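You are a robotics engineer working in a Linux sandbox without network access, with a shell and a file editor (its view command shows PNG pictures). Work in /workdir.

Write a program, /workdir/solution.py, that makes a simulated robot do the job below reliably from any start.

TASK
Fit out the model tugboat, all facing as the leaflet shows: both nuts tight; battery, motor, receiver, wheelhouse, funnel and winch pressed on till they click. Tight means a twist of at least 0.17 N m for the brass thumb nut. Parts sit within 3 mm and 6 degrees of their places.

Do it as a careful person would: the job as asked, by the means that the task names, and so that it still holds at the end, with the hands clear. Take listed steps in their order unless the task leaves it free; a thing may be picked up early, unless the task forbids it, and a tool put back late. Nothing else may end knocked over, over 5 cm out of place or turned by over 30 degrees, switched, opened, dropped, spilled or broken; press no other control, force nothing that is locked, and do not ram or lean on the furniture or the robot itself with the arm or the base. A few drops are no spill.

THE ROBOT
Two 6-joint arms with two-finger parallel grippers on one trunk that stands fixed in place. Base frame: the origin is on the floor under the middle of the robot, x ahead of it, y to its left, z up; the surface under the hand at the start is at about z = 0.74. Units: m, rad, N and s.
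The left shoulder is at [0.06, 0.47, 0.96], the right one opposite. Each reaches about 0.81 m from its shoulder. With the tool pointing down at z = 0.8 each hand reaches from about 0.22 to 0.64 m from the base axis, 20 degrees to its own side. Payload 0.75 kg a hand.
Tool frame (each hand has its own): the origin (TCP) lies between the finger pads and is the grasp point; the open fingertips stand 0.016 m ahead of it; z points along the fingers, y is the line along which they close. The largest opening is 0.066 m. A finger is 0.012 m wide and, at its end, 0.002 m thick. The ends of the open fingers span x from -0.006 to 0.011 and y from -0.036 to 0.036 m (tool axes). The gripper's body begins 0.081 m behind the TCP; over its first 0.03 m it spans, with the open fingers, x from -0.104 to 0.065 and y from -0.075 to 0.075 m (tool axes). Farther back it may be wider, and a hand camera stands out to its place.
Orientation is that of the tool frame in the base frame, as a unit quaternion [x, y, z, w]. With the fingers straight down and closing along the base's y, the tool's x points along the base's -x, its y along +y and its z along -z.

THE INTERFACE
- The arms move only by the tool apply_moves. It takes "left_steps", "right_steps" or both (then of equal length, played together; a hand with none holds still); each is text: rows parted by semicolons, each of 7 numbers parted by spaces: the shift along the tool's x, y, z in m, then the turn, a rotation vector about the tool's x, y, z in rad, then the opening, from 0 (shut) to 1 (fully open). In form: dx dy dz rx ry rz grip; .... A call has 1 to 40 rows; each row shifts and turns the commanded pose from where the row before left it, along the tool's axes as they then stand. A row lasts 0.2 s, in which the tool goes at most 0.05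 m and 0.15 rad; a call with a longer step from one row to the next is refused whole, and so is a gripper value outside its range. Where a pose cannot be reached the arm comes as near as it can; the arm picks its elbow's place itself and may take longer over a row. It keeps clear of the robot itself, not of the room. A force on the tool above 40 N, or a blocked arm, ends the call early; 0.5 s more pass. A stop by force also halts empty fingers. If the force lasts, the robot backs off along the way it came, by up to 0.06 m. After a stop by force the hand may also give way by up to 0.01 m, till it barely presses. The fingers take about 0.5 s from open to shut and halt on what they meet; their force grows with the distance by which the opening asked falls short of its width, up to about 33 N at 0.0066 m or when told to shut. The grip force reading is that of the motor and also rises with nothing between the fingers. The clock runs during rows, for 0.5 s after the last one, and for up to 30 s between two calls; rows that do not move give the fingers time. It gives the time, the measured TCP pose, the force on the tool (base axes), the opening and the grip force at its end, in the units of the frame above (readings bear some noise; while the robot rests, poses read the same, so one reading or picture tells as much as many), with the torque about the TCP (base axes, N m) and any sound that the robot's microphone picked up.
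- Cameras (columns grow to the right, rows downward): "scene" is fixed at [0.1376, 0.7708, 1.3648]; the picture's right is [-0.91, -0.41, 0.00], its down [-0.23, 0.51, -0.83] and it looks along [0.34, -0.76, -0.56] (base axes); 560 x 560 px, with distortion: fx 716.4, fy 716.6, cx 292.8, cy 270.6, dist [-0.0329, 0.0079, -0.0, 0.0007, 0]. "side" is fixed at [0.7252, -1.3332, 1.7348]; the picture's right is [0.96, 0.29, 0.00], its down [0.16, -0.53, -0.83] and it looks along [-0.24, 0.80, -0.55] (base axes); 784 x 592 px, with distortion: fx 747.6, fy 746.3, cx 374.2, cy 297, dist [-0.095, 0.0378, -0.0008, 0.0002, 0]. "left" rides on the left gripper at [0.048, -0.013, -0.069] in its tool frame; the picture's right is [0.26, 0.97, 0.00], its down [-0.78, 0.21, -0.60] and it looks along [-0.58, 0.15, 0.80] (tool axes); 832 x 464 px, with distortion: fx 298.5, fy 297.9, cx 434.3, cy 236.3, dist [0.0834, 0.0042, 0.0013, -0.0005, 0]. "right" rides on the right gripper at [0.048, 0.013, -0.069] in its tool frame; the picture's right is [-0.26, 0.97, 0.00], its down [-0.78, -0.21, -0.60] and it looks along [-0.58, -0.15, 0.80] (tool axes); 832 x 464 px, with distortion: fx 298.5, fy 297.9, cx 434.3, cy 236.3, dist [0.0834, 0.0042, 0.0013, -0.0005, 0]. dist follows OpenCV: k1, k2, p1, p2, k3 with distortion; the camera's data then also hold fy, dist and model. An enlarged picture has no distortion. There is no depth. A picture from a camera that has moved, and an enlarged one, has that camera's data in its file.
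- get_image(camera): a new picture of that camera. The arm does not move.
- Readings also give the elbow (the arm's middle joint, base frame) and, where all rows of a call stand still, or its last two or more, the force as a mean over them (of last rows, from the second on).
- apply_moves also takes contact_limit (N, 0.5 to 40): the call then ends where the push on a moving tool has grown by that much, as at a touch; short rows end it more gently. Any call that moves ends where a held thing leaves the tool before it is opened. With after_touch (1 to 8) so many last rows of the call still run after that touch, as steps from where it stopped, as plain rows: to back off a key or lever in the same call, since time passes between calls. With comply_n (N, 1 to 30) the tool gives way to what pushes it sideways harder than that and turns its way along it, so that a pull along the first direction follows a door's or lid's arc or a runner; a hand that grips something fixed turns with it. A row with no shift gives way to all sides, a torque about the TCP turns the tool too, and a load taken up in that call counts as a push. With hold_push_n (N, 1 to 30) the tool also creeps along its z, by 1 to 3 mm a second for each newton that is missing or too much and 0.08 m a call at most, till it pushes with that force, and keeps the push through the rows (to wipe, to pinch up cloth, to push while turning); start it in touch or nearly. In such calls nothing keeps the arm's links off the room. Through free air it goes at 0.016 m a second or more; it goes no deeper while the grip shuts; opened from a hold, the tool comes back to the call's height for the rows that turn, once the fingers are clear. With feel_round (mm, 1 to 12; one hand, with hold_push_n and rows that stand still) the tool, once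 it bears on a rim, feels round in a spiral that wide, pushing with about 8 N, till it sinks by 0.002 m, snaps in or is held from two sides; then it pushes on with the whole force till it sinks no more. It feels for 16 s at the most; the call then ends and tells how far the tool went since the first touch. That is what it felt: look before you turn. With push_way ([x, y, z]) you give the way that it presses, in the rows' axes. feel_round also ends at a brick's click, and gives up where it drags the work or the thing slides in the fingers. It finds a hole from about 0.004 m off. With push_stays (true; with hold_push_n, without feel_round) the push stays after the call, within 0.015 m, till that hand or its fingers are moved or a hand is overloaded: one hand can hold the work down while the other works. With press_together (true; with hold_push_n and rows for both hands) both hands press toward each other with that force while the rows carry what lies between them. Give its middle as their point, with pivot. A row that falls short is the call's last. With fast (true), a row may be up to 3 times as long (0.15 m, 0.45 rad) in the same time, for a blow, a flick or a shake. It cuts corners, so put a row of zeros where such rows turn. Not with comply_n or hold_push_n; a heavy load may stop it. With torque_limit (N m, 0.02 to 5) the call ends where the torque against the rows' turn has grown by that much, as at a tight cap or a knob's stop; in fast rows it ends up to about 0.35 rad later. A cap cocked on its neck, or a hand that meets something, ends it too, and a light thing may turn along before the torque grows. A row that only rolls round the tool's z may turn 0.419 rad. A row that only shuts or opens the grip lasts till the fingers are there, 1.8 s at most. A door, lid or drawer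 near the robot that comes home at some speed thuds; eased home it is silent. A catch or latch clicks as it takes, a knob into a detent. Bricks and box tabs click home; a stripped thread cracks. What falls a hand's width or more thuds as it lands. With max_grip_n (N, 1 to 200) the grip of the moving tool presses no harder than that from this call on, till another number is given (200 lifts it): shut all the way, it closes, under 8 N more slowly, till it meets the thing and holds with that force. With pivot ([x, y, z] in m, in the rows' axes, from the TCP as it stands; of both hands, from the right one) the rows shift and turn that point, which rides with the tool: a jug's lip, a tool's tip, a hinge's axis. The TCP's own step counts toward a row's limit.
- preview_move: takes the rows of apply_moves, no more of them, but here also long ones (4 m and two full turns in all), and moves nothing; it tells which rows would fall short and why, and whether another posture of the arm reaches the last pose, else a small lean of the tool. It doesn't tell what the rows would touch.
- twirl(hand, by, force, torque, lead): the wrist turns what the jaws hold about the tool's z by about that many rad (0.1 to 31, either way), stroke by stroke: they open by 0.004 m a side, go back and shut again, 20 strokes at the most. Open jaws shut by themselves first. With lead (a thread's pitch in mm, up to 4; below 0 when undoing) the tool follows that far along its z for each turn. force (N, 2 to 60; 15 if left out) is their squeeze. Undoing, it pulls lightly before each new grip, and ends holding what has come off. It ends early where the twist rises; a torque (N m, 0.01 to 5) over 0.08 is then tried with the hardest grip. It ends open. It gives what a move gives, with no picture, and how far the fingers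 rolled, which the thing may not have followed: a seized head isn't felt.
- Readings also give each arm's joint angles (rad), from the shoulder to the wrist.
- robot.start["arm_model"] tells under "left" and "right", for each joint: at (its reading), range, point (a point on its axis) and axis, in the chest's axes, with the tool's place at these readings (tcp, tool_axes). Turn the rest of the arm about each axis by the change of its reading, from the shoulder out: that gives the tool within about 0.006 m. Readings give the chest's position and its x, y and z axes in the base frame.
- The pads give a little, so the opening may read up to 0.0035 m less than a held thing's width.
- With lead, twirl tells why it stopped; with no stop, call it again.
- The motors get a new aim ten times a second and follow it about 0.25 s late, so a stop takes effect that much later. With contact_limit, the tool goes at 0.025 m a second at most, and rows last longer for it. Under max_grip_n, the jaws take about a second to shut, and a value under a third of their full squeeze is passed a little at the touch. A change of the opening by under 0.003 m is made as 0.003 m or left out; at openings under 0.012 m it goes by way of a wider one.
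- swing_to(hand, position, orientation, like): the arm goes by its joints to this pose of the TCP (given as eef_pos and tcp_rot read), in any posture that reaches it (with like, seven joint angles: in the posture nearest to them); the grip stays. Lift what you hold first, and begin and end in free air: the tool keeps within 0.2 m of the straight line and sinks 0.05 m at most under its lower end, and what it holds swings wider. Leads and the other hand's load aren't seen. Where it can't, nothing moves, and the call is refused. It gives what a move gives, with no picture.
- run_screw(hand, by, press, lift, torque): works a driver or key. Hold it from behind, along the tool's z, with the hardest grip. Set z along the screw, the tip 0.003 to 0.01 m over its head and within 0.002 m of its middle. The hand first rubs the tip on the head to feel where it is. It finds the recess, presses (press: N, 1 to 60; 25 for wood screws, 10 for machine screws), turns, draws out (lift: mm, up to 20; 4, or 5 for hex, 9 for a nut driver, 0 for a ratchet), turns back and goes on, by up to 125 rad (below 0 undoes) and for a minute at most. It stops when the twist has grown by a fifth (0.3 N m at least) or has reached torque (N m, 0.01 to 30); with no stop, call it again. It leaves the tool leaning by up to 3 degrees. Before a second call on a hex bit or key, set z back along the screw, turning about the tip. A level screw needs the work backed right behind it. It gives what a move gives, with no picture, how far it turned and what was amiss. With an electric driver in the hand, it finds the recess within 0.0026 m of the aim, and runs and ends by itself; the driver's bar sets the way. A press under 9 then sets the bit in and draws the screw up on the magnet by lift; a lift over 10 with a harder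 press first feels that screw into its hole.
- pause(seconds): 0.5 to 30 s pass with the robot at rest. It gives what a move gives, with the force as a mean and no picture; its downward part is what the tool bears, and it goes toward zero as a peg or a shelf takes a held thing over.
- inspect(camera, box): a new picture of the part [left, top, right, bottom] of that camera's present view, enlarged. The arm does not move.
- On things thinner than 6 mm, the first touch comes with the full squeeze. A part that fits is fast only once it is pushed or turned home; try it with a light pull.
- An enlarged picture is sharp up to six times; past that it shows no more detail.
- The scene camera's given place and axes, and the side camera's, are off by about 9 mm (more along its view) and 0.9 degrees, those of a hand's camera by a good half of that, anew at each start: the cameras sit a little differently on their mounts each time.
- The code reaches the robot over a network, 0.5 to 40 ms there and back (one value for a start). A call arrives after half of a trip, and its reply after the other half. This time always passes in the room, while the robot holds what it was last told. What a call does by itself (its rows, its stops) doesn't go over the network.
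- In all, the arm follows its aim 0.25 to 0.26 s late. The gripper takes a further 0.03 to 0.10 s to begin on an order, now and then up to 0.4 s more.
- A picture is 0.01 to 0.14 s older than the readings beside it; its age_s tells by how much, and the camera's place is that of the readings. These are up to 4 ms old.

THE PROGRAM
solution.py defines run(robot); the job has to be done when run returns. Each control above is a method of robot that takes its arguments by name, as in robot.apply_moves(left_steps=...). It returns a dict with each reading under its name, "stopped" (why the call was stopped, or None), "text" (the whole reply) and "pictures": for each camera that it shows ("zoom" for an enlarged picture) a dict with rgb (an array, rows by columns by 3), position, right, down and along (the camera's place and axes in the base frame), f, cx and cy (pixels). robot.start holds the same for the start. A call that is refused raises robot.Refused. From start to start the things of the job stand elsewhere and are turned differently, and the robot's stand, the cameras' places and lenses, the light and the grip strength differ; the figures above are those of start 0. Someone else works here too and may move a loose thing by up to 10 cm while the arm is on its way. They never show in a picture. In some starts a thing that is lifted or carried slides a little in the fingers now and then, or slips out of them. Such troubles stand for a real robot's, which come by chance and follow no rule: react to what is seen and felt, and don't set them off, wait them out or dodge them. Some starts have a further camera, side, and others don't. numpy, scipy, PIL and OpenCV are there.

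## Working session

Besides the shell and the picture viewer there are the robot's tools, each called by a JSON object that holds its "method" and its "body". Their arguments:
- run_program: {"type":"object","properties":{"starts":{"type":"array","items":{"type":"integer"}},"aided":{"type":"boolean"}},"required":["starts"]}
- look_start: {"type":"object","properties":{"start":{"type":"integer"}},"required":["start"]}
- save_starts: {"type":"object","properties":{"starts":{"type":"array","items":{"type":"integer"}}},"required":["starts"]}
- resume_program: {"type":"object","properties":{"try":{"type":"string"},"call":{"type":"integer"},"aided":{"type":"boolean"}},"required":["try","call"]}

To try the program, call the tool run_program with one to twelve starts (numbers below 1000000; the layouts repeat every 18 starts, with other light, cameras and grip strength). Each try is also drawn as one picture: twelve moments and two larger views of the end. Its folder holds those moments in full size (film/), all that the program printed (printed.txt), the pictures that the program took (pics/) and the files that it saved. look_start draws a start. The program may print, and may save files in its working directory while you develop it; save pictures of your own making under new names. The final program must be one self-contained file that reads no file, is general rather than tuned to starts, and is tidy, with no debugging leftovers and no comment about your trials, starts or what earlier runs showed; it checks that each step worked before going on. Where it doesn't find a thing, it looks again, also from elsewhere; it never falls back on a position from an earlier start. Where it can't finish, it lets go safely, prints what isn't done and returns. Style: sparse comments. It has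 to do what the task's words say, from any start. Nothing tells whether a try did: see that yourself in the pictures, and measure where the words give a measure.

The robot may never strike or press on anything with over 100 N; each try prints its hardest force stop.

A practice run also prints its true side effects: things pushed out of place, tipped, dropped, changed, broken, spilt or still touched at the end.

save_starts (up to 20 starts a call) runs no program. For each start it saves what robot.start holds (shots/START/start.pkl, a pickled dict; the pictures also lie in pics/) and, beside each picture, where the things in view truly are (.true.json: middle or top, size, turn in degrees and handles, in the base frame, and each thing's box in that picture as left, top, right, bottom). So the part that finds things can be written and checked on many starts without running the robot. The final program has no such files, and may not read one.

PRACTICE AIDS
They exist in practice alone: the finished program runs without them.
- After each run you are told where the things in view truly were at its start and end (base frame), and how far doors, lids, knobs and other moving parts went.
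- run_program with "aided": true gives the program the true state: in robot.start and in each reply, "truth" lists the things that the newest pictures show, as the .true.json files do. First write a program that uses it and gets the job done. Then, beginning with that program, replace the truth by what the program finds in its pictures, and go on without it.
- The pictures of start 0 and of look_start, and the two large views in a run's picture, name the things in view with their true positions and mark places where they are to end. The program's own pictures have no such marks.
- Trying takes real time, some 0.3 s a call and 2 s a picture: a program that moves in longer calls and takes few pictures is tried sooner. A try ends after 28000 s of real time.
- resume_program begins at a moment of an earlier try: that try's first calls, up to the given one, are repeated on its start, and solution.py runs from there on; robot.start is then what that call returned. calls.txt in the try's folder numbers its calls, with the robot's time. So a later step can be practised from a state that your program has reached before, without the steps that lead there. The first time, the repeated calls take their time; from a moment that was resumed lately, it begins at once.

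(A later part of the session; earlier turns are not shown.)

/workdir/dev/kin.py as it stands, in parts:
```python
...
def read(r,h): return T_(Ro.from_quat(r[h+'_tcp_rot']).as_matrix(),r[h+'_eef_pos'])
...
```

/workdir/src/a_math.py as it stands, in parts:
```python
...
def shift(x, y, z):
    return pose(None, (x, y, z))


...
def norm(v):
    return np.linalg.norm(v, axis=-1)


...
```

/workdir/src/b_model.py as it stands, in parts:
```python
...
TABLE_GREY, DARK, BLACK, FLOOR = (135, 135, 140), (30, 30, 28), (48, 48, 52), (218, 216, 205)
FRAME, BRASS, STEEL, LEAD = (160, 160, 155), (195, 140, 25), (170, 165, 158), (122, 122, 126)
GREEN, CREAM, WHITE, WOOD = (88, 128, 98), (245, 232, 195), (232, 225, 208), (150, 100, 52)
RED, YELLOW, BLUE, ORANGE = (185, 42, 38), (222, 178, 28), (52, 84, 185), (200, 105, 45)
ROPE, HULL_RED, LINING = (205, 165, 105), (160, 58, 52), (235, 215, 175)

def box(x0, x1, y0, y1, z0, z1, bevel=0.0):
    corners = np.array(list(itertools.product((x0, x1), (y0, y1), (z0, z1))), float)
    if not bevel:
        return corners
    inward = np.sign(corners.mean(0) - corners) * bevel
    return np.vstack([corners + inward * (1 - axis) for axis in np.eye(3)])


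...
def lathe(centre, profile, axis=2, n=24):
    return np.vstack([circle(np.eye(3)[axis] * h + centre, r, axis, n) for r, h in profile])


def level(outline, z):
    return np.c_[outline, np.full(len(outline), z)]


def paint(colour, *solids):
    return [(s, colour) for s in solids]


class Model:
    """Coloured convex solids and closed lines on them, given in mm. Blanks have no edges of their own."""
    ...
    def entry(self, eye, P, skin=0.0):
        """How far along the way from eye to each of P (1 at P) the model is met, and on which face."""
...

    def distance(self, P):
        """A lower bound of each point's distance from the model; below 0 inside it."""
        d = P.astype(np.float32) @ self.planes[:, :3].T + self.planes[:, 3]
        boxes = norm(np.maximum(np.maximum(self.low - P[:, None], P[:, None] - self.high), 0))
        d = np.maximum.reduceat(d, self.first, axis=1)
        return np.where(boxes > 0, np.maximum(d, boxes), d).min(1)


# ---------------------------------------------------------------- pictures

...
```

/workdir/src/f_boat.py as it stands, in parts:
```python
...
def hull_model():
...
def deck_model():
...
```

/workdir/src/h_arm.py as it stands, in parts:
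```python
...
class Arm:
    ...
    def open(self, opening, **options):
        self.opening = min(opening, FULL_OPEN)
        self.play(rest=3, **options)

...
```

```bash
cd /workdir && cat solution.py dev/lib.py dev/t2.py dev/t3.py dev/partfit.py dev/plot.py
```

```text
import sys; sys.path.insert(0,'/workdir/dev')
from t2 import *
def run(robot):
    A={h:Arm(robot,h) for h in('left','right')}; log=[]
    def rec(a,tag,box=None,**k):
        p=robot.get_image(camera=a.side)['pictures'][a.side] if box is None else robot.inspect(camera=a.side,box=box)['pictures']['zoom']
        log.append(dict(name=tag,hand=a.side,pic=p,r={k:v for k,v in a.reply.items() if k!='pictures'},aim=a.aim,**{'yaw':0,'pitch':0,**k}))
    park=lambda h:A[h].travel(upright((0.27,0.5 if h=='left' else -0.5,1.02)))
    for h,s in(('left',1),('right',-1)):
        a=A[h]; park('right' if s>0 else 'left')
        for x,y,z,yaw,pitch in((0.28,0.1,1.0,0,15),(0.3,0.12,0.98,-70,10),(0.40,0.3,1.0,0,20),(0.52,0.3,1.0,0,15),(0.5,0.15,1.0,0,20),(0.42,0.1,1.0,-60,10),(0.3,0.0,1.0,0,0),(0.52,0.2,0.98,-90,0),(0.45,0.1,0.98,60,0),(0.3,0.3,1.0,0,10)):
            a.travel(upright((x,s*y,z),s*yaw*DEG,pitch*DEG)); rec(a,'survey')
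    B,V,H,D,sg=boot(robot.start,log,lambda *a:0)
    for h in A: A[h].calibration=B[h].calibration
    tr={(t['name'].split()[-1],*t['centre']):(t['name'].split()[-1],flat((*t['centre'][:2],.74),t['yaw']*DEG),t['size']) for t in robot.start['truth']}
    Ht=[t[1] for t in tr.values() if t[0]=='hull'][0]@shift(.0044,0,0); off=H.T[:3,3]-Ht[:3,3]
    for h in('right','left'):
        a=A[h]; done=set()
        for n,T,size in sorted(tr.values(),key=lambda t:norm(t[1][:2,3]-a.chain.shoulder[:2])):
            if n in('hull','deck','drum','base','leaflet') or size[0]==.026==size[1] and size[2]<.02 or n in done or norm(T[:2,3]-a.chain.shoulder[:2])>0.5: continue
            done.add(n); T=shift(*off)@T; P=T[:3,3]+UP*size[2]/2
            for yaw,pitch in((-170,0),(-120,-15),(-70,0),(-20,-15),(0,33),(30,0),(80,-15),(125,0),(170,-15)):
                R=upright((0,0,0),yaw*DEG,pitch*DEG)@a.calibration.mount; C=pose(R[:3,:3],P-R[:3,2]*0.24); G=C@inv(a.calibration.mount)
                if not a.chain.allows(G) or HULL.distance(apply(inv(H.T)@G,np.vstack(finger_solids(.066))*MM)).min()<0.04: continue
                a.travel(G,height=0.9,rest=3)
                X=apply(inv(a.T@a.calibration.mount),P); u=V[h][0].project(X)
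                rec(a,n,[int(u[0]-75),int(u[1]-42),int(u[0]+75),int(u[1]+42)],T=T,yaw=yaw,pitch=pitch)
        park(h)
    pickle.dump((robot.start,log),open('log.pkl','wb'))
    print([(n,sum(l['name']==n for l in log)) for n in dict.fromkeys(l['name'] for l in log)])
import glob,pickle,sys,time
for _f in sorted(glob.glob('/workdir/src/[a-y]_*.py')): exec(compile(open(_f).read(),_f,'exec'),globals())
from plot import panel,grid
def overlay(view,items,others=(),pitch=3,sc=1):
    im=cv2.resize(view.rgb[:,:,::-1].copy(),None,fx=sc,fy=sc,interpolation=cv2.INTER_CUBIC)
    for k,(m,T) in enumerate(items):
        if not len(m.ends): continue
        o=Outline(m,view,T,list(others)+[x for j,x in enumerate(items) if j!=k],pitch=pitch)
        for u in (o.place(T)[0]+0.5)*sc-0.5:
            cv2.circle(im,(int(u[0]*16),int(u[1]*16)),8,[(0,255,0),(255,0,255),(0,255,255),(255,255,0)][k%4],-1,cv2.LINE_AA,4)
    return im
def lab(im,t):
    cv2.putText(im,str(t),(5,15),0,0.5,(0,0,0),3); cv2.putText(im,str(t),(5,15),0,0.5,(0,255,255)); return im
def fm(d): return np.round(np.asarray(d)/[MM,MM,MM,DEG,DEG,DEG],2)
np.set_printoptions(suppress=True,linewidth=200)
def readT(r,h): return pose(Rotation.from_quat(r[h+'_tcp_rot']).as_matrix(),r[h+'_eef_pos'])
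def param_fit(build,p0,shots,sig=None,reaches=(6,4,3,3,2,2),cov=None,fixed=(),quiet=False):
    """shots: dicts with views, T (model in camera), optional args, prior, cov, others."""
    p=dict(p0); keys=[k for k in p if k not in fixed]; sig=sig or {}
    def pts(p,a):
        b=build(p,*a); return np.vstack([*(x for x,_ in b[0]),*b[1]])*MM
    for it,reach in enumerate(reaches):
        cache={}; data=[]
        for si,s in enumerate(shots):
            for v,a in zip(s['views'],s.get('args',[()]*99)):
                if a not in cache:
                    V=pts(p,a); cache[a]=Model(*build(p,*a)),np.stack([(pts({**p,k:p[k]+0.01},a)-V)/0.01 for k in keys],-1)
                m,dV=cache[a]
                o=Outline(m,v,s['T'],s.get('others',()),pitch=5)
                if len(o.P)<4: continue
                uv,n=o.place(s['T']); g=o.slopes(s['T'],uv,n)
                e=m.ends[o.edge]; dP=dV[e[:,1]]*(1-o.t)[:,None,None]+dV[e[:,0]]*o.t[:,None,None]
                data.append((si,np.c_[np.einsum('na,nak->nk',g,dP),g,np.cross(o.P,g)],*o.measure(uv,n,reach)))
        K=len(keys); N=K+6*len(shots); d=np.zeros(N)
        for sg in np.geomspace(reach*.7,max(reach*.25,.8),5):
            A=np.zeros((N,N)); b=np.zeros(N); sup=[]
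            for si,J,of,st in data:
                ix=np.r_[:K,K+6*si:K+6*si+6]; r,w=associate(of,st,J@d[ix],sg); sup.append(w.mean()); shots[si]['support']=w.mean(); w=w/(8*sg*sg)
                A[np.ix_(ix,ix)]+=(J.T*w)@J; b[ix]+=(J.T*w)@r
            for i,k in enumerate(keys):
                A[i,i]+=1/sig.get(k,1.5)**2; b[i]-=(p[k]+d[i]-p0[k])/sig.get(k,1.5)**2
            for si,s in enumerate(shots):
                ix=np.r_[K+6*si:K+6*si+6]; S=np.linalg.inv(s.get('cov',cov if cov is not None else spread(10,10,10,3,3,3))); A[np.ix_(ix,ix)]+=S
                b[ix]-=S@(d[ix]+(gap(s['prior'],s['T']) if 'prior' in s else 0))
            d+=np.linalg.solve(A,b)
        for i,k in enumerate(keys): p[k]+=d[i]
        for si,s in enumerate(shots): s['T']=nudge(s['T'],d[K+6*si:K+6*si+6])
    sd=np.sqrt(np.diag(np.linalg.inv(A)))
    if not quiet: print('support %.3f'%np.mean(sup),', '.join('%s=%.2f'%(k,p[k])+('(%.1f)'%sd[i] if sd[i]>.25 else '') for i,k in enumerate(keys)))
    return p
from lib import *
HULL,DECK=hull_model(),deck_model()
class FakeArm:
    def __init__(s,st,h):
        s.side=h; s.chain=Chain(st['arm_model'][h],st['chest position']); s.calibration=Calibration(s.chain,inv(readT(st,h))@View(st['pictures'][h]).given)
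def mkview(a,pic,r):
    v=View(pic); v.arm=a; v.width=r[a.side+'_width']; v.q=a.chain.angles(v.given@inv(a.calibration.nominal)); return v
def truth(st,k):
    import json,glob
    out={}
    for f in glob.glob(f'/workdir/shots/{k%18}/pics/*.true.json'):
        for t in json.load(open(f))['things']: out[(t['name'].split()[-1],*t['centre'])]=flat((*t['centre'][:2],.74),t['yaw']*DEG)
    return [(k[0],v) for k,v in out.items()]
def boot(st,log,say=print):
    A={h:FakeArm(st,h) for h in('left','right')}; cals=[a.calibration for a in A.values()]; sg=[]
    V={h:[mkview(A[h],l['pic'],l['r']) for l in log if l['hand']==h and l['name']=='survey'] for h in A}
    for h,a in A.items():
        for v in V[h][:3]:
            F=fingers(round(v.width,4)); M=a.calibration.mount
            f=settle(F,[v],inv(M),adjoint(M)@a.calibration.cov[9:,9:]@adjoint(M).T+spread(.3,.3,.3,.1,.1,.1)); sg.append(Sighting(a.calibration,None,None,f)); adjust(cals,sg); say(h,'fingers',round(f.support,2),f.count,fm(gap(a.calibration.nominal,inv(f.T))))
    def see(m,pl,v,cov=0):
        f=settle(m,[v],inv(camera(v))@pl.T,doubt(v,pl.T,cov),own_fingers(v))
        ok=f.support>0.35 and f.count>40
        if ok: sg.append(Sighting(v.arm.calibration,v.q,pl,f)); adjust(cals,sg)
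        return '%.2f/%d/%.0f'%(f.support,f.count,sg[-1].misfit if ok else -1)
    def search(m,pat,views,z,keep=4):
        best=None
        for T in match(pat,views,z,keep=keep):
            v=max(views,key=lambda v:visible(v,apply(T,m.points[::10]))[1].sum())
            f=settle(m,[v],inv(camera(v))@T,doubt(v,T,spread(3,3,1,.1,.1,2)),own_fingers(v)); say('  cand',np.round(T[:2,3],3),round(yaw_of(T)/DEG),round(f.support,2),f.count)
            if best is None or f.support>best[0].support: best=f,v,T
        return best
    P=plan_grid(.01); area=lambda v:(lambda t,w:((greenness(t,w)>.5)*w).sum())(*flatten(v,P))
    D=None
    for h in A:
        vs=sorted(V[h],key=lambda v:-area(v)); f,v,T=search(DECK,DECK_PATTERN,vs[:1],.003)
        D=D or Place(T); sg.append(Sighting(v.arm.calibration,v.q,D,f)); adjust(cals,sg)
        say(h,'deck',[see(DECK,D,v,spread(1,1,1,.1,.1,.3)) for v in vs[1:]])
    f,v,T=search(HULL,HULL_PATTERN,V['left']+V['right'],.082); H=Place(T); sg.append(Sighting(v.arm.calibration,v.q,H,f)); adjust(cals,sg)
    say('hull',[see(HULL,H,w,spread(1,1,1,.1,.1,.3)) for w in V['left']+V['right'] if w is not v])
    say('misfit',np.round([s.misfit for s in sg]).astype(int).tolist())
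    return A,V,H,D,sg
if __name__=='__main__':
  for k in(0,2,7,9):
    st,log=pickle.load(open(f'runs/007_start{k}/log.pkl','rb')); t=time.time()
    A,V,H,D,sg=boot(st,log); tr=dict(truth(st,k))
    for a in A.values(): print(np.round(a.calibration.x*1000,1),np.round(np.sqrt(np.diag(a.calibration.cov))*1000,1)[:9])
    print(k,'hull',fm(gap(tr['hull']@shift(.0044,0,0),H.T)),'deck',fm(gap(tr['deck']@shift(.0044,0,0),D.T)),time.time()-t)
from t2 import *
out={}
for k in(9,16,13):
    st,log=pickle.load(open(f'runs/008_start{k}/log.pkl','rb')); A,V,H,D,sg=boot(st,log,lambda *a:0)
    for l in log:
        if l['name']!='survey':
            v=mkview(A[l['hand']],l['pic'],l['r']); out.setdefault(l['name'],[]).append(dict(k=k,pic=l['pic'],cam=camera(v),T0=l['T'],X=inv(v.arm.calibration.mount),yaw=l['yaw']))
pickle.dump(out,open('v/parts.pkl','wb'))
crop=lambda s:cv2.resize(s['pic']['rgb'][:,176:-176,::-1].copy(),None,fx=.7,fy=.7,interpolation=cv2.INTER_AREA)
cv2.imwrite('v/a.png',grid([lab(crop(out[n][i]),f'{n} {i}') for n,ids in(('motor',(0,1,3,4,6)),('winch',(0,1,3,4,6)),('servo',(0,1,3,4,6)),('pack',(0,1,3,4,6)),('wheelhouse',(0,1,2,3,5))) for i in ids],5))
cv2.imwrite('v/b.png',grid([lab(crop(out[n][i]),f'{n} {i}') for n,ids in(('receiver',(0,1,3,4,6)),('bar',(0,1,3,4,6)),('nut',(0,1,3,4,6)),('funnel',(0,1,3,4,6))) for i in ids],5))
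from lib import *
def block(x0,x1,w,z0,z1,b):
    return np.vstack([box(x0,x1,-w,w,z0,z1-b),box(x0+b,x1-b,b-w,w-b,z1,z1)[::2]])
def roller(c,r,a,b,bev,axis,n=24):
    return lathe(c,[(r-bev,a),(r,a+bev),(r,b-bev),(r-bev,b)],axis,n)
G=lambda p:type('P',(),p)
def motor(p):
    g=G(p); c=(0,0,g.z)
    return paint(BLACK,block(-g.l,g.l,g.w,0,g.h,g.b),roller(c,g.cr,g.c0,g.c1,g.cb,0))+paint(STEEL,roller(c,g.r,g.x0,g.x1,g.rb,0))+paint(RED,roller(c,g.sr,g.x1,g.s1,g.sb,0,12)),[]
def winch(p):
    g=G(p); c=(0,0,g.z)
    return paint(BLACK,block(-g.l,g.l,g.w,0,g.h,g.b),roller(c,g.r,g.y0,g.y1,g.rb,1),roller(c,g.r,-g.y1,-g.y0,g.rb,1))+paint(ROPE,lathe(c,[(g.dr,-g.y0),(g.dr,g.y0)],1)),[]
def servo(p):
    g=G(p)
    return paint(BLUE,box(-g.l,g.l,-g.w,g.w,0,g.h),peg(g.x,0,g.r,g.h,g.bh,g.b))+paint(WHITE,box(g.x-g.hl,g.x+g.hl,-g.hw,g.hw,g.h0,g.h1)),[]
def pack(p):
    g=G(p); band=np.vstack([box(g.x0,g.x1,-g.w-.15,g.w+.15,g.z0,g.h+.15-g.b),box(g.x0+g.b,g.x1-g.b,g.b-g.w-.15,g.w+.15-g.b,g.h+.15,g.h+.15)[::2]])
    return paint(YELLOW,block(-g.l,g.l,g.w,0,g.h,g.b))+paint(BLACK,band),[]
def wheelhouse(p):
    g=G(p); S=paint(WHITE,box(-g.l,g.l,-g.w,g.w,0,g.h),block(-g.rl,g.rl,g.rw,g.h,g.top,g.b))+paint(BRASS,roller((0,0,g.z),g.r,g.x0,g.x1,g.lb,0,12))
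    for k in(-1,0,1):
        S+=paint(DARK,box(-g.l-.3,1-g.l,k*g.ws-g.ww,k*g.ws+g.ww,g.w0,g.w1),*[box(k*g.ws2-g.ww2,k*g.ws2+g.ww2,s*(g.w-1),s*(g.w+.3),g.w0,g.w1) for s in(-1,1)])
    return S+paint((80,45,28),box(g.l-1,g.l+.3,-g.dw,g.dw,g.d0,g.d1)),[]
def receiver(p):
    g=G(p); return paint(RED,block(-g.l,g.l,g.w,0,g.h,g.b))+paint(BLACK,box(-g.ll,g.ll,-g.lw,g.lw,g.h-1,g.top)),[]
def bar(p):
    g=G(p); return paint(LEAD,block(-g.l,g.l,g.w,0,g.h,g.b)),[]
def nut(p):
    g=G(p); return paint(BRASS,lathe((0,0,0),[(g.r,g.z0),(g.r,g.h)],n=32),lathe((0,0,0),[(g.br,0),(g.br,g.z0)]))+paint(DARK,lathe((0,0,0),[(g.hr,g.h-1),(g.hr,g.h+.02)])),[]
def funnel(p):
    g=G(p); z=[0,g.a,g.b,g.c,g.h]
    return [(lathe((0,0,0),[(g.r,a),(g.r,b)],n=32),c) for a,b,c in zip(z,z[1:],(ORANGE,WHITE,ORANGE,BLACK))],[]
P=dict(motor=dict(l=16,w=12.5,h=11,b=.6,z=20,r=11,x0=-18,x1=18,rb=2.4,cr=9.3,c0=-20.5,c1=-17.5,cb=.8,sr=4,s1=29,sb=.8),
 winch=dict(l=10,w=14,h=10,b=.6,z=17.5,r=8.5,y0=9,y1=12,rb=.7,dr=6),
 servo=dict(l=11.5,w=6,h=22,x=5.5,r=5.3,bh=26,b=1,hl=2.4,hw=10,h0=27,h1=29),
 pack=dict(l=28,w=15,h=29,b=3.8,x0=14.3,x1=24,z0=8),
 wheelhouse=dict(l=20,w=20,h=32,rl=21.5,rw=21.5,top=35,b=1.3,z=39,r=4.2,x0=-16,x1=-6,lb=1,ws=12,ww=4.6,ws2=12,ww2=4.6,w0=19,w1=28,dw=6.5,d0=2,d1=26),
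 receiver=dict(l=11,w=16,h=15.6,b=1.6,ll=6,lw=10,top=16),bar=dict(l=22,w=7,h=16,b=1),nut=dict(r=12.3,z0=4,h=16,br=7,hr=3.2),funnel=dict(r=13,a=18,b=25,c=33,h=42))
if __name__=='__main__':
  data=pickle.load(open('v/parts.pkl','rb')); F=fingers(.066); ims=[]; res={}
  for n,p in P.items():
    build=globals()[n]; shots=[dict(s,views=[View(s['pic'])],others=[(F,s['X'])]) for s in data[n]]; T={}
    for rnd in range(3):
        m=Model(*build(p))
        for k in set(s['k'] for s in shots):
            ss=[s for s in shots if s['k']==k]; cand=[]
            for T0 in ([T[k]] if rnd else [ss[0]['T0']@flat((-.004*(n=='motor'),0,0),a) for a in(0,np.pi)]):
                c=spread(3,3,.5,.2,.2,1.5) if not rnd else spread(.7,.7,.5,.2,.2,.5)
                fs=[settle(m,s['views'],inv(s['cam'])@T0,c,s['others']) for s in ss]
                d=np.median([gap(T0,s['cam']@f.T) for s,f in zip(ss,fs)],0); d[2:5]=0
                cand.append((np.mean([f.support for f in fs]),nudge(T0,d)))
            if not rnd: print(n,k,'flip support',[round(c[0],2) for c in cand])
            T[k]=max(cand,key=lambda c:c[0])[1]
        for s in shots: s['T']=s['prior']=inv(s['cam'])@T[s['k']]
        p=param_fit(build,p,shots,reaches=(16,12,8,6,4,3) if rnd<2 else (6,4,3),cov=spread(.5,.5,.5,.15,.15,.2),quiet=rnd<2)
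    res[n]=p; m=Model(*build(p))
    for i in(0,1,5): ims.append(lab(cv2.resize(overlay(shots[i]['views'][0],[(m,shots[i]['T'])],pitch=5)[:,176:-176],None,fx=.58,fy=.58,interpolation=cv2.INTER_AREA),n))
  pickle.dump(res,open('v/partp.pkl','wb')); cv2.imwrite('v/a.png',grid(ims,6))
import cv2,numpy as np
COL=[(200,0,0),(0,140,0),(0,0,220),(0,150,200),(180,0,180),(160,160,0),(0,0,0),(120,120,120)]
def panel(series,title='',w=500,h=300,line=True,xl=None,yl=None):
    im=np.full((h,w,3),255,np.uint8)
    xs=np.concatenate([np.asarray(s[0],float) for s in series]); ys=np.concatenate([np.asarray(s[1],float) for s in series])
    x0,x1=xl or (np.nanmin(xs),np.nanmax(xs)); y0,y1=yl or (np.nanmin(ys),np.nanmax(ys))
    if x1==x0:x1+=1
    if y1==y0:y1+=1
    fx=lambda x:(45+(np.asarray(x)-x0)/(x1-x0)*(w-55)); fy=lambda y:(h-20-(np.asarray(y)-y0)/(y1-y0)*(h-40))
    def ticks(a,b):
        st=10**np.floor(np.log10((b-a)/4)); st*=min([1,2,5,10],key=lambda k:abs((b-a)/st/k-6))
        return np.arange(np.ceil(a/st),np.floor(b/st)+1)*st
    for t in ticks(x0,x1): cv2.line(im,(int(fx(t)),20),(int(fx(t)),h-20),(225,)*3); cv2.putText(im,'%g'%round(t,6),(int(fx(t))-10,h-5),0,0.35,(0,0,0))
    for t in ticks(y0,y1): cv2.line(im,(45,int(fy(t))),(w-10,int(fy(t))),(225,)*3); cv2.putText(im,'%g'%round(t,6),(2,int(fy(t))+4),0,0.35,(0,0,0))
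    for k,(x,y) in enumerate(series):
        P=np.c_[fx(x),fy(y)]; P=P[np.isfinite(P).all(1)].astype(np.int32)
        if line: cv2.polylines(im,[P],False,COL[k%8],1,cv2.LINE_AA)
        for p in P: cv2.circle(im,tuple(int(v) for v in p),2,COL[k%8],-1)
    cv2.putText(im,title,(50,14),0,0.45,(0,0,0))
    return im
def grid(ims,n):
    h=max(i.shape[0] for i in ims); w=max(i.shape[1] for i in ims)
    ims=[cv2.copyMakeBorder(i,0,h-i.shape[0],0,w-i.shape[1],0) for i in ims]
    ims=list(ims)+[np.zeros_like(ims[0])]*(-len(ims)%n)
    return np.vstack([np.hstack(ims[i:i+n]) for i in range(0,len(ims),n)])
```

```bash
cd /workdir && python3 -c "
import json
d=json.load(open('shots/0/pics/000_scene.true.json'))
print(type(d))
for t in (d if isinstance(d,list) else d.get('things',d)): print(t)
" | cut -c1-330; ls shots/0/pics; ls runs; python3 -c "
import pickle
p=pickle.load(open('/workdir/v/partp.pkl','rb'))
print(p)
" | cut -c1-2500
```

```text
<class 'dict'>
{'name': 'open tugboat hull', 'centre': [0.473, 0.038, 0.788], 'size': [0.327, 0.119, 0.096], 'yaw': -96.0, 'tilt': 0, 'foot_top_z': [0.74, 0.836], 'box': [186, 214, 350, 382]}
{'name': 'green tugboat deck', 'centre': [0.31, 0.04, 0.754], 'size': [0.328, 0.113, 0.029], 'yaw': -94.0, 'tilt': 0, 'foot_top_z': [0.74, 0.769], 'box': [316, 277, 447, 427]}
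{'name': 'blue rudder servo', 'centre': [0.564, -0.173, 0.754], 'size': [0.023, 0.02, 0.029], 'yaw': 40.0, 'tilt': 0, 'foot_top_z': [0.74, 0.769], 'box': [269, 214, 284, 229]}
{'name': 'ballast bar', 'centre': [0.611, -0.144, 0.748], 'size': [0.044, 0.014, 0.016], 'yaw': -109.0, 'tilt': 0, 'foot_top_z': [0.74, 0.756], 'box': [232, 220, 256, 239]}
{'name': 'ballast bar', 'centre': [0.428, -0.24, 0.748], 'size': [0.044, 0.014, 0.016], 'yaw': 72.0, 'tilt': 0, 'foot_top_z': [0.74, 0.756], 'box': [361, 216, 377, 236]}
{'name': 'yellow battery pack', 'centre': [0.283, 0.266, 0.754], 'size': [0.056, 0.03, 0.029], 'yaw': 176.0, 'tilt': 0, 'foot_top_z': [0.74, 0.769], 'box': [314, 441, 374, 494]}
{'name': 'drive motor', 'centre': [0.604, 0.227, 0.755], 'size': [0.049, 0.026, 0.031], 'yaw': 147.0, 'tilt': 0, 'foot_top_z': [0.74, 0.771], 'box': [101, 342, 132, 380]}
{'name': 'red radio receiver', 'centre': [0.525, 0.272, 0.748], 'size': [0.022, 0.032, 0.016], 'yaw': 34.0, 'tilt': 0, 'foot_top_z': [0.74, 0.756], 'box': [142, 395, 162, 424]}
{'name': 'brass thumb nut', 'centre': [0.47, -0.18, 0.748], 'size': [0.025, 0.025, 0.016], 'yaw': 79.0, 'tilt': 0, 'foot_top_z': [0.74, 0.756]}
{'name': 'brass thumb nut', 'centre': [0.254, -0.175, 0.748], 'size': [0.025, 0.025, 0.016], 'yaw': 144.0, 'tilt': 0, 'foot_top_z': [0.74, 0.756], 'box': [451, 261, 468, 277]}
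{'name': 'white wheelhouse', 'centre': [0.377, 0.324, 0.762], 'size': [0.043, 0.043, 0.043], 'yaw': -44.0, 'tilt': 0, 'foot_top_z': [0.74, 0.783], 'box': [217, 444, 268, 504]}
{'name': 'orange funnel', 'centre': [0.591, -0.271, 0.761], 'size': [0.026, 0.026, 0.042], 'yaw': 119.0, 'tilt': 0, 'foot_top_z': [0.74, 0.782], 'box': [278, 178, 294, 206]}
{'name': 'towing winch', 'centre': [0.536, -0.232, 0.753], 'size': [0.02, 0.028, 0.026], 'yaw': 12.0, 'tilt': 0, 'foot_top_z': [0.74, 0.766], 'box': [300, 202, 312, 215]}
{'name': 'capstan drum', 'centre': [0.443, -0.39, 0.778], 'size': [0.058, 0.058, 0.076], 'yaw': -90.0, 'tilt': 0, 'foot_top_z': [0.74, 0.816], 'box': [372, 149, 404, 197]}
{'name': 'planked capstan base', 'centre': [0.453, -0.55, 0.798], 'size': [0.17, 0.17, 0.116], 'yaw': -90.0, 'tilt': 0, 'foot_top_z': [0.74, 0.856], 'box': [372, 101, 455, 181]}
000_left.json
000_left.png
000_left.true.json
000_right.json
000_right.png
000_right.true.json
000_scene.json
000_scene.png
000_scene.true.json
000_side.json
000_side.png
000_side.true.json
002_start12
003_start0
004_start0
005_start8
006_start8
007_start0
007_start2
007_start7
007_start9
008_start13
008_start16
008_start9
{'motor': {'l': np.float64(16.98245133174689), 'w': np.float64(12.962881038881626), 'h': np.float64(11.278214521547467), 'b': np.float64(-0.008194673693111429), 'z': np.float64(18.875045037537102), 'r': np.float64(12.028215666667768), 'x0': np.float64(-17.993283074071527), 'x1': np.float64(17.984128973557176), 'rb': np.float64(2.943323077951126), 'cr': np.float64(10.487149169117007), 'c0': np.float64(-18.98945986813413), 'c1': np.float64(-18.98469289466533), 'cb': np.float64(0.003564779213902719), 'sr': np.float64(4.084793097325182), 's1': np.float64(30.97464731486446), 'sb': np.float64(0.7181469229659683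)}, 'winch': {'l': np.float64(10.013445091854512), 'w': np.float64(14.030929768370761), 'h': np.float64(9.311096566664771), 'b': np.float64(-0.00530910687676694), 'z': np.float64(16.79984526070478), 'r': np.float64(8.96222807414214), 'y0': np.float64(9.909379509619995), 'y1': np.float64(11.160396353626314), 'rb': np.float64(0.003966882398463522), 'dr': np.float64(6.018282453787943)}, 'servo': {'l': np.float64(11.552229274716511), 'w': np.float64(6.029333707224629), 'h': np.float64(21.55884499583874), 'x': np.float64(5.554892520267945), 'r': np.float64(4.617612622845836), 'bh': np.float64(26.881822891834066), 'b': np.float64(0.6491905813546631), 'hl': np.float64(2.571337478669817), 'hw': np.float64(10.060949629266238), 'h0': np.float64(27.135068673148954), 'h1': np.float64(28.77639876085537)}, 'pack': {'l': np.float64(27.981038067144492), 'w': np.float64(15.025699602797719), 'h': np.float64(28.124153496721682), 'b': np.float64(3.9959910275721557), 'x0': np.float64(12.775513573468674), 'x1': np.float64(23.20895180737776), 'z0': np.float64(10.3723365078222)}, 'wheelhouse': {'l': np.float64(19.032814517912858), 'w': np.float64(18.97031723206072), 'h': np.float64(32.26873310916683), 'rl': np.float64(21.621997488927757), 'rw': np.float64(21.623962041960922), 'top': np.float64(35.06803503582925), 'b': np.float64(1.5426069243942069), 'z': np.float64(39.180231805705326), 'r': np.float64(4.285415539751263), 'x0': np.float64(-15.691585602934671), 'x1': np.float64(-6.139940343851337), 'lb': np.float64(0.5622558497411085), 'ws': np.float64(11.458009850784233), 'ww': np.float64(4.491879243086243), 'ws2': np.float64(11.516050916366416), 'ww2': np.float64(4.5153920519300526), 'w0': np.float64(19.28673000178382), 'w1': np.float64(28.632401378349044), 'dw': np.float64(6.110249272273864),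 'd0': np.float64(1.648409763923496), 'd1': np.float64(26.277874273684542)}, 'receiver':
```

View /workdir/start0/pics/000_scene.png

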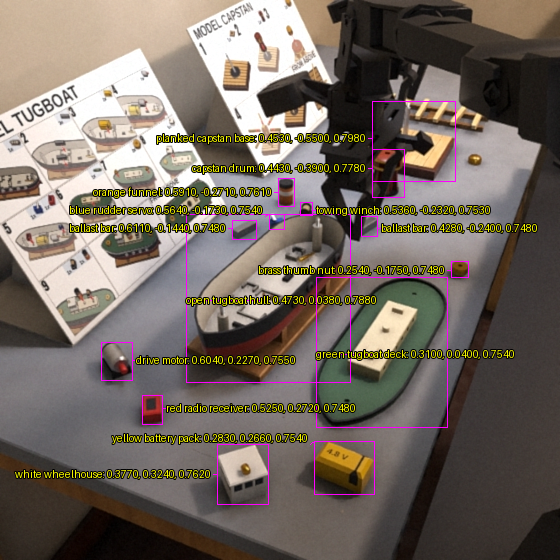

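```bash
cd /workdir && cat > src/g_parts.py <<'EOF'


# ---------------------------------------------------------------- the parts (mm, z from the foot)

def block(x0, x1, width, z0, z1, bevel):
    return np.vstack([box(x0, x1, -width, width, z0, z1 - bevel),
                      box(x0 + bevel, x1 - bevel, bevel - width, width - bevel, z1, z1)[::2]])


def roller(z, r, a, b, bevel, axis, n=24):
    return lathe((0, 0, z), [(r - bevel, a), (r, a + bevel), (r, b - bevel), (r - bevel, b)], axis, n)


def drum(r, z0, z1):
    return lathe((0, 0, 0), [(r, z0), (r, z1)], n=32)


def wheelhouse_solids():
    solids = paint(WHITE, box(-19, 19, -19, 19, 0, 32.3), block(-21.6, 21.6, 21.6, 32.3, 35, 1.5))
    solids += paint(BRASS, roller(39.2, 4.3, -15.7, -6.1, 0.6, 0, 12)) + paint(DOOR, box(18, 19.3, -6.1, 6.1, 1.7, 26.3))
    for c in (-11.5, 0, 11.5):
        solids += paint(DARK, box(-19.3, -18, c - 4.5, c + 4.5, 19.3, 28.6),
                        *(box(c - 4.5, c + 4.5, s * 18, s * 19.3, 19.3, 28.6) for s in (-1, 1)))
    return solids


class Kind:
    """A sort of part. Seats are places in the hull's axes; depth is how far it sinks into one.
    A grip is (the way the fingers close in degrees, width, heights for the tips, offsets along the faces).
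    Turns are the angles by which it may be turned and look the same."""

    def __init__(self, name, model, seats, depth, grips, turns=(0,), clicks=False):
        self.name, self.model, self.depth, self.clicks = name, model, depth * MM, clicks
        self.seats = [shift(*np.multiply(seat, MM)) for seat in seats]
        self.grips, self.turns = grips, np.multiply(turns, DEG)
        self.round = len(turns) > 2
        self.height = model.high[:, 2].max()
        self.radius = norm(model.points[:, :2]).max()


HULL = hull_model()
ANY_WAY, TOP_Z = range(0, 360, 15), RIM_Z + ROOF_Z
BAR = Kind('ballast bar', Model(paint(LEAD, block(-22, 22, 7, 0, 16, 1))),
           [(-28, 34, FLOOR_Z), (-28, -34, FLOOR_Z)], 4.8, [(0, 44, (4, 7.5), (0,)), (90, 14, (4,), (0,))], (0, 180))
BATTERY = Kind('battery', Model(paint(YELLOW, block(-28, 28, 15, 0, 28.2, 4))
                                + paint(BLACK, block(12.8, 23.2, 15.15, 10.4, 28.35, 4))),
               [(-37, 0, FLOOR_Z)], 3.8, [(90, 30, (9,), (0,)), (0, 56, (9,), (0,))], clicks=True)
MOTOR = Kind('motor', Model(paint(BLACK, box(-17, 17, -13, 13, 0, 11.3), roller(19, 10.5, -19, -17.5, 0.3, 0))
                            + paint(STEEL, roller(19, 12, -18, 18, 3, 0)) + paint(RED, roller(19, 4.05, 18, 31, 0.7, 0, 12))),
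             [(37, 0, FLOOR_Z)], 5.7, [(90, 26, (4,), (0,))], clicks=True)
SERVO = Kind('servo', Model(paint(BLUE, box(-11.5, 11.5, -6, 6, 0, 21.7), peg(5.5, 0, 4.8, 21.7, 27, 0.6))
                            + paint(WHITE, box(3, 8, -10, 10, 27, 29))),
             [(95.1, 20, FLOOR_Z)], 7.7, [(0, 23, (6, 11), (0,)), (90, 12, (6, 11), (6,))])
RECEIVER = Kind('receiver', Model(paint(RED, block(-11, 11, 16, 0, 15.6, 1.5)) + paint(BLACK, box(-5.9, 5.9, -9.9, 9.9, 15, 16))),
                [(-91, 0, FLOOR_Z)], 5.7, [(90, 32, (4,), (0,)), (0, 22, (4,), (0,))], (0, 180), True)
DECK = Kind('deck', deck_model(), [(0, 0, RIM_Z)], STUD_TOP - RIM_Z, [(90, 44, (7,), (0,))])
NUT = Kind('thumb nut', Model(paint(BRASS, drum(12.5, 4, 16), drum(7, 0, 4)) + paint(DARK, drum(3.3, 15, 16.02))),
           [(-STUD_X, 0, RIM_Z + PLATE_Z), (STUD_X, 0, RIM_Z + PLATE_Z)], STUD_TOP - RIM_Z - PLATE_Z,
           [(90, 25, (4,), (0,))], ANY_WAY)
WHEELHOUSE = Kind('wheelhouse', Model(wheelhouse_solids()), [(-51, 0, TOP_Z)], 8,
                  [(90, 43.2, (20,), (0,)), (0, 43.2, (20,), (0,))], clicks=True)
FUNNEL = Kind('funnel', Model([(drum(13, a, b), colour) for a, b, colour in
                               ((0, 20, ORANGE), (20, 28, WHITE), (28, 34, ORANGE), (34, 42, BLACK))]),
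              [(3, 0, TOP_Z)], 8, [(90, 26, (18,), (0,))], ANY_WAY, True)
WINCH = Kind('winch', Model(paint(BLACK, box(-10, 10, -14, 14, 0, 9.3), *(lathe((0, 0, 16.8), [(9, s * 9.5), (9, s * 11.5)], 1) for s in (-1, 1)))
                            + paint(ROPE, lathe((0, 0, 16.8), [(6, -9.5), (6, 9.5)], 1))),
             [(49.3, 0, TOP_Z)], 8, [(90, 28, (3.5,), (0,)), (0, 20, (3.5,), (0,))], (0, 180), True)
KINDS = (BAR, BATTERY, MOTOR, SERVO, RECEIVER, DECK, NUT, WHEELHOUSE, FUNNEL, WINCH)
EOF
python3 - <<'EOF'
import re
s=open('/workdir/src/b_model.py').read()
s=s.replace("ROPE, HULL_RED, LINING = (205, 165, 105), (160, 58, 52), (235, 215, 175)","ROPE, HULL_RED, LINING, DOOR = (205, 165, 105), (160, 58, 52), (235, 215, 175), (80, 45, 28)")
old=s[s.index("    def distance(self, P):"):s.index("# ---------------------------------------------------------------- pictures")]
new='''    @functools.cached_property
    def relief(self):
        """Level distances from the model and all that it overhangs, for each mm of height."""
        corner = np.r_[self.low.min(0)[:2] - 25 * MM, 0]
        size = ((self.high.max(0) - corner) / MM).astype(int) + [26, 26, 2]
        P = corner + level(np.indices(size[:2]).reshape(2, -1).T, 0) * MM
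        height = (200 * (1 - self.entry(UP * 200, P)[0])).reshape(size[:2])
        layers = [cv2.distanceTransform(np.uint8(height < z * MM), cv2.DIST_L2, 5) for z in range(size[2])]
        return corner, (np.minimum(np.dstack(layers), 25) - 0.5) * MM

    def room(self, P):
        corner, grid = self.relief
        cell = np.clip(np.round((P - corner) / MM).astype(int), 0, np.array(grid.shape) - 1)
        return grid[cell[..., 0], cell[..., 1], cell[..., 2]]


'''
s=s.replace(old,new)
open('/workdir/src/b_model.py','w').write(s)
EOF
python3 - <<'EOF'
import pickle,numpy as np
for k in (0,1,5,9,13):
    st=pickle.load(open(f'/workdir/shots/{k}/start.pkl','rb'))
    print(st['chest position'],st['chest axes'][0], st['left_eef_pos'], st['right_eef_pos'])
print(st['arm_model']['left']['range'], st.keys())
EOF
cat runs/008_start9/calls.txt | head -5; python3 -c "
import pickle
st,log=pickle.load(open('/workdir/runs/008_start9/log.pkl','rb'))
print(log[3]['r'])"
```

```text
[0.0001, -0.0, 0.9599] [1.0, 0.0004, 0.0] [0.3259, 0.1357, 0.9928] [0.3726, -0.1875, 1.0021]
[-0.0, -0.0, 0.9601] [1.0, 0.0004, 0.0] [0.2733, 0.093, 1.066] [0.3295, -0.1262, 1.0527]
[0.0001, 0.0001, 0.96] [1.0, 0.0, 0.0] [0.3191, 0.1514, 1.0156] [0.3328, -0.117, 1.0134]
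[0.0001, -0.0001, 0.96] [1.0, 0.0, 0.0] [0.349, 0.0484, 1.0255] [0.3641, -0.3035, 1.0164]
[-0.0, 0.0, 0.96] [1.0, 0.0, 0.0] [0.323, 0.1428, 1.0005] [0.3404, -0.0922, 1.0081]
[[-3.05433, 3.05433], [-1.81514, 1.22173], [0.0, 0.0], [0.03491, 3.10669], [-3.05433, 3.05433], [-1.8326, 2.19911], [-3.05433, 3.05433]] dict_keys(['stopped', 'text', 'clock', 'left_eef_pos', 'left_tcp_rot', 'left_force', 'left_torque', 'left_width', 'left_grip_force', 'left_joint angles', 'left_elbow', 'right_eef_pos', 'right_tcp_rot', 'right_force', 'right_torque', 'right_width', 'right_grip_force', 'right_joint angles', 'right_elbow', 'chest position', 'chest axes', 'pictures', 'arm_model'])
1 1.3 s swing_to
2 2.1 s swing_to
3 4.6 s apply_moves
4 7.3 s apply_moves
5 7.3 s get_image
{'stopped': None, 'text': "clock: 18.1\nleft_eef_pos: [0.5204, 0.2983, 0.998]\nleft_tcp_rot: [-0.001, 0.99, 0.001, -0.141]\nleft_force: [-6.2, 1.3, -2.4]\nleft_mean force: [-5.12, 1.58, -1.29]\nleft_torque: [-0.08, -0.05, 0.0]\nleft_width: 0.066\nleft_grip_force: 0.0\nleft_joint angles: [0.321, 0.754, 0.0, 0.642, 0.096, 2.014, 0.351]\nleft_elbow: [0.296, 0.391, 1.1379]\nright_eef_pos: [0.2692, -0.4992, 1.0195]\nright_tcp_rot: [0.002, 1.0, 0.001, -0.006]\nright_force: [1.7, -0.9, -0.2]\nright_mean force: [1.12, 0.06, 0.01]\nright_torque: [0.02, -0.03, 0.0]\nright_width: 0.066\nright_grip_force: 0.1\nright_joint angles: [-0.14, -0.475, 0.0, 2.162, 0.0, 1.466, -0.138]\nright_elbow: [-0.0228, -0.458, 1.2541]\nleft joints allow a turn about the tool's z of: [3.316, -2.618]\nchest position: [0.0001, -0.0001, 0.96]\nchest axes: [[1.0, 0.0, 0.0], [0.0, 1.0, 0.0], [0.0, 0.0, 1.0]]", 'clock': 18.1, 'left_eef_pos': [0.5204, 0.2983, 0.998], 'left_tcp_rot': [-0.001, 0.99, 0.001, -0.141], 'left_force': [-6.2, 1.3, -2.4], 'left_mean force':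 [-5.12, 1.58, -1.29], 'left_torque': [-0.08, -0.05, 0.0], 'left_width': 0.066, 'left_grip_force': 0.0, 'left_joint angles': [0.321, 0.754, 0.0, 0.642, 0.096, 2.014, 0.351], 'left_elbow': [0.296, 0.391, 1.1379], 'right_eef_pos': [0.2692, -0.4992, 1.0195], 'right_tcp_rot': [0.002, 1.0, 0.001, -0.006], 'right_force': [1.7, -0.9, -0.2], 'right_mean force': [1.12, 0.06, 0.01], 'right_torque': [0.02, -0.03, 0.0], 'right_width': 0.066, 'right_grip_force': 0.1, 'right_joint angles': [-0.14, -0.475, 0.0, 2.162, 0.0, 1.466, -0.138], 'right_elbow': [-0.0228, -0.458, 1.2541], "left joints allow a turn about the tool's z of": [3.316, -2.618], 'chest position': [0.0001, -0.0001, 0.96], 'chest axes': [[1.0, 0.0, 0.0], [0.0, 1.0, 0.0], [0.0, 0.0, 1.0]], 'truth': [{'name': 'open tugboat hull', 'centre': [0.47, -0.06, 0.788], 'size': [0.327, 0.119, 0.096], 'yaw': -91.0, 'tilt': 0, 'foot_top_z': [0.74, 0.836]}, {'name': 'green tugboat deck', 'centre': [0.296, -0.069, 0.754], 'size': [0.328, 0.113, 0.029], 'yaw': -88.0, 'tilt': 0, 'foot_top_z': [0.74, 0.769]}, {'name': 'blue rudder servo', 'centre': [0.283, -0.298, 0.754], 'size': [0.023, 0.02, 0.029], 'yaw': 17.0, 'tilt': 0, 'foot_top_z': [0.74, 0.769]}, {'name': 'ballast bar', 'centre': [0.449, -0.301, 0.748], 'size': [0.044, 0.014, 0.016], 'yaw': 49.0, 'tilt': 0, 'foot_top_z': [0.74, 0.756]}, {'name': 'ballast bar', 'centre': [0.349, -0.351, 0.748], 'size': [0.044, 0.014, 0.016], 'yaw': 159.0, 'tilt': 0, 'foot_top_z': [0.74, 0.756]}, {'name': 'yellow battery pack', 'centre': [0.372, 0.206, 0.754], 'size': [0.056, 0.03, 0.029], 'yaw': 106.0, 'tilt': 0, 'foot_top_z': [0.74, 0.769]}, {'name': 'drive motor', 'centre': [0.463, 0.168, 0.755], 'size': [0.049, 0.026, 0.031], 'yaw': -158.0, 'tilt': 0, 'foot_top_z': [0.74, 0.771]}, {'name': 'red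 radio receiver', 'centre': [0.272, 0.192, 0.748], 'size': [0.022, 0.032, 0.016], 'yaw': -170.0, 'tilt': 0, 'foot_top_z': [0.74, 0.756]}, {'name': 'brass thumb nut', 'centre': [0.454, -0.404, 0.748], 'size': [0.025, 0.025, 0.016], 'yaw': 151.0, 'tilt': 0, 'foot_top_z': [0.74, 0.756]}, {'name': 'brass thumb nut', 'centre': [0.6, -0.292, 0.748], 'size': [0.025, 0.025, 0.016], 'yaw': -151.0, 'tilt': 0, 'foot_top_z': [0.74, 0.756]}, {'name': 'white wheelhouse', 'centre': [0.598, 0.023, 0.762], 'size': [0.043, 0.043, 0.043], 'yaw': -84.0, 'tilt': 0, 'foot_top_z': [0.74, 0.783]}, {'name': 'orange funnel', 'centre': [0.286, -0.411, 0.761], 'size': [0.026, 0.026, 0.042], 'yaw': 67.0, 'tilt': 0, 'foot_top_z': [0.74, 0.782]}, {'name': 'towing winch', 'centre': [0.621, -0.137, 0.753], 'size': [0.02, 0.028, 0.026], 'yaw': -159.0, 'tilt': 0, 'foot_top_z': [0.74, 0.766]}, {'name': 'capstan drum', 'centre': [0.443, -0.49, 0.778], 'size': [0.058, 0.058, 0.076], 'yaw': -90.0, 'tilt': 0, 'foot_top_z': [0.74, 0.816]}, {'name': 'brass crown nut', 'centre': [0.313, -0.68, 0.748], 'size': [0.026, 0.026, 0.017], 'yaw': 90.0, 'tilt': 0, 'foot_top_z': [0.74, 0.757]}, {'name': 'planked capstan base', 'centre': [0.453, -0.65, 0.798], 'size': [0.17, 0.17, 0.116], 'yaw': -90.0, 'tilt': 0, 'foot_top_z': [0.74, 0.856]}]}
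```

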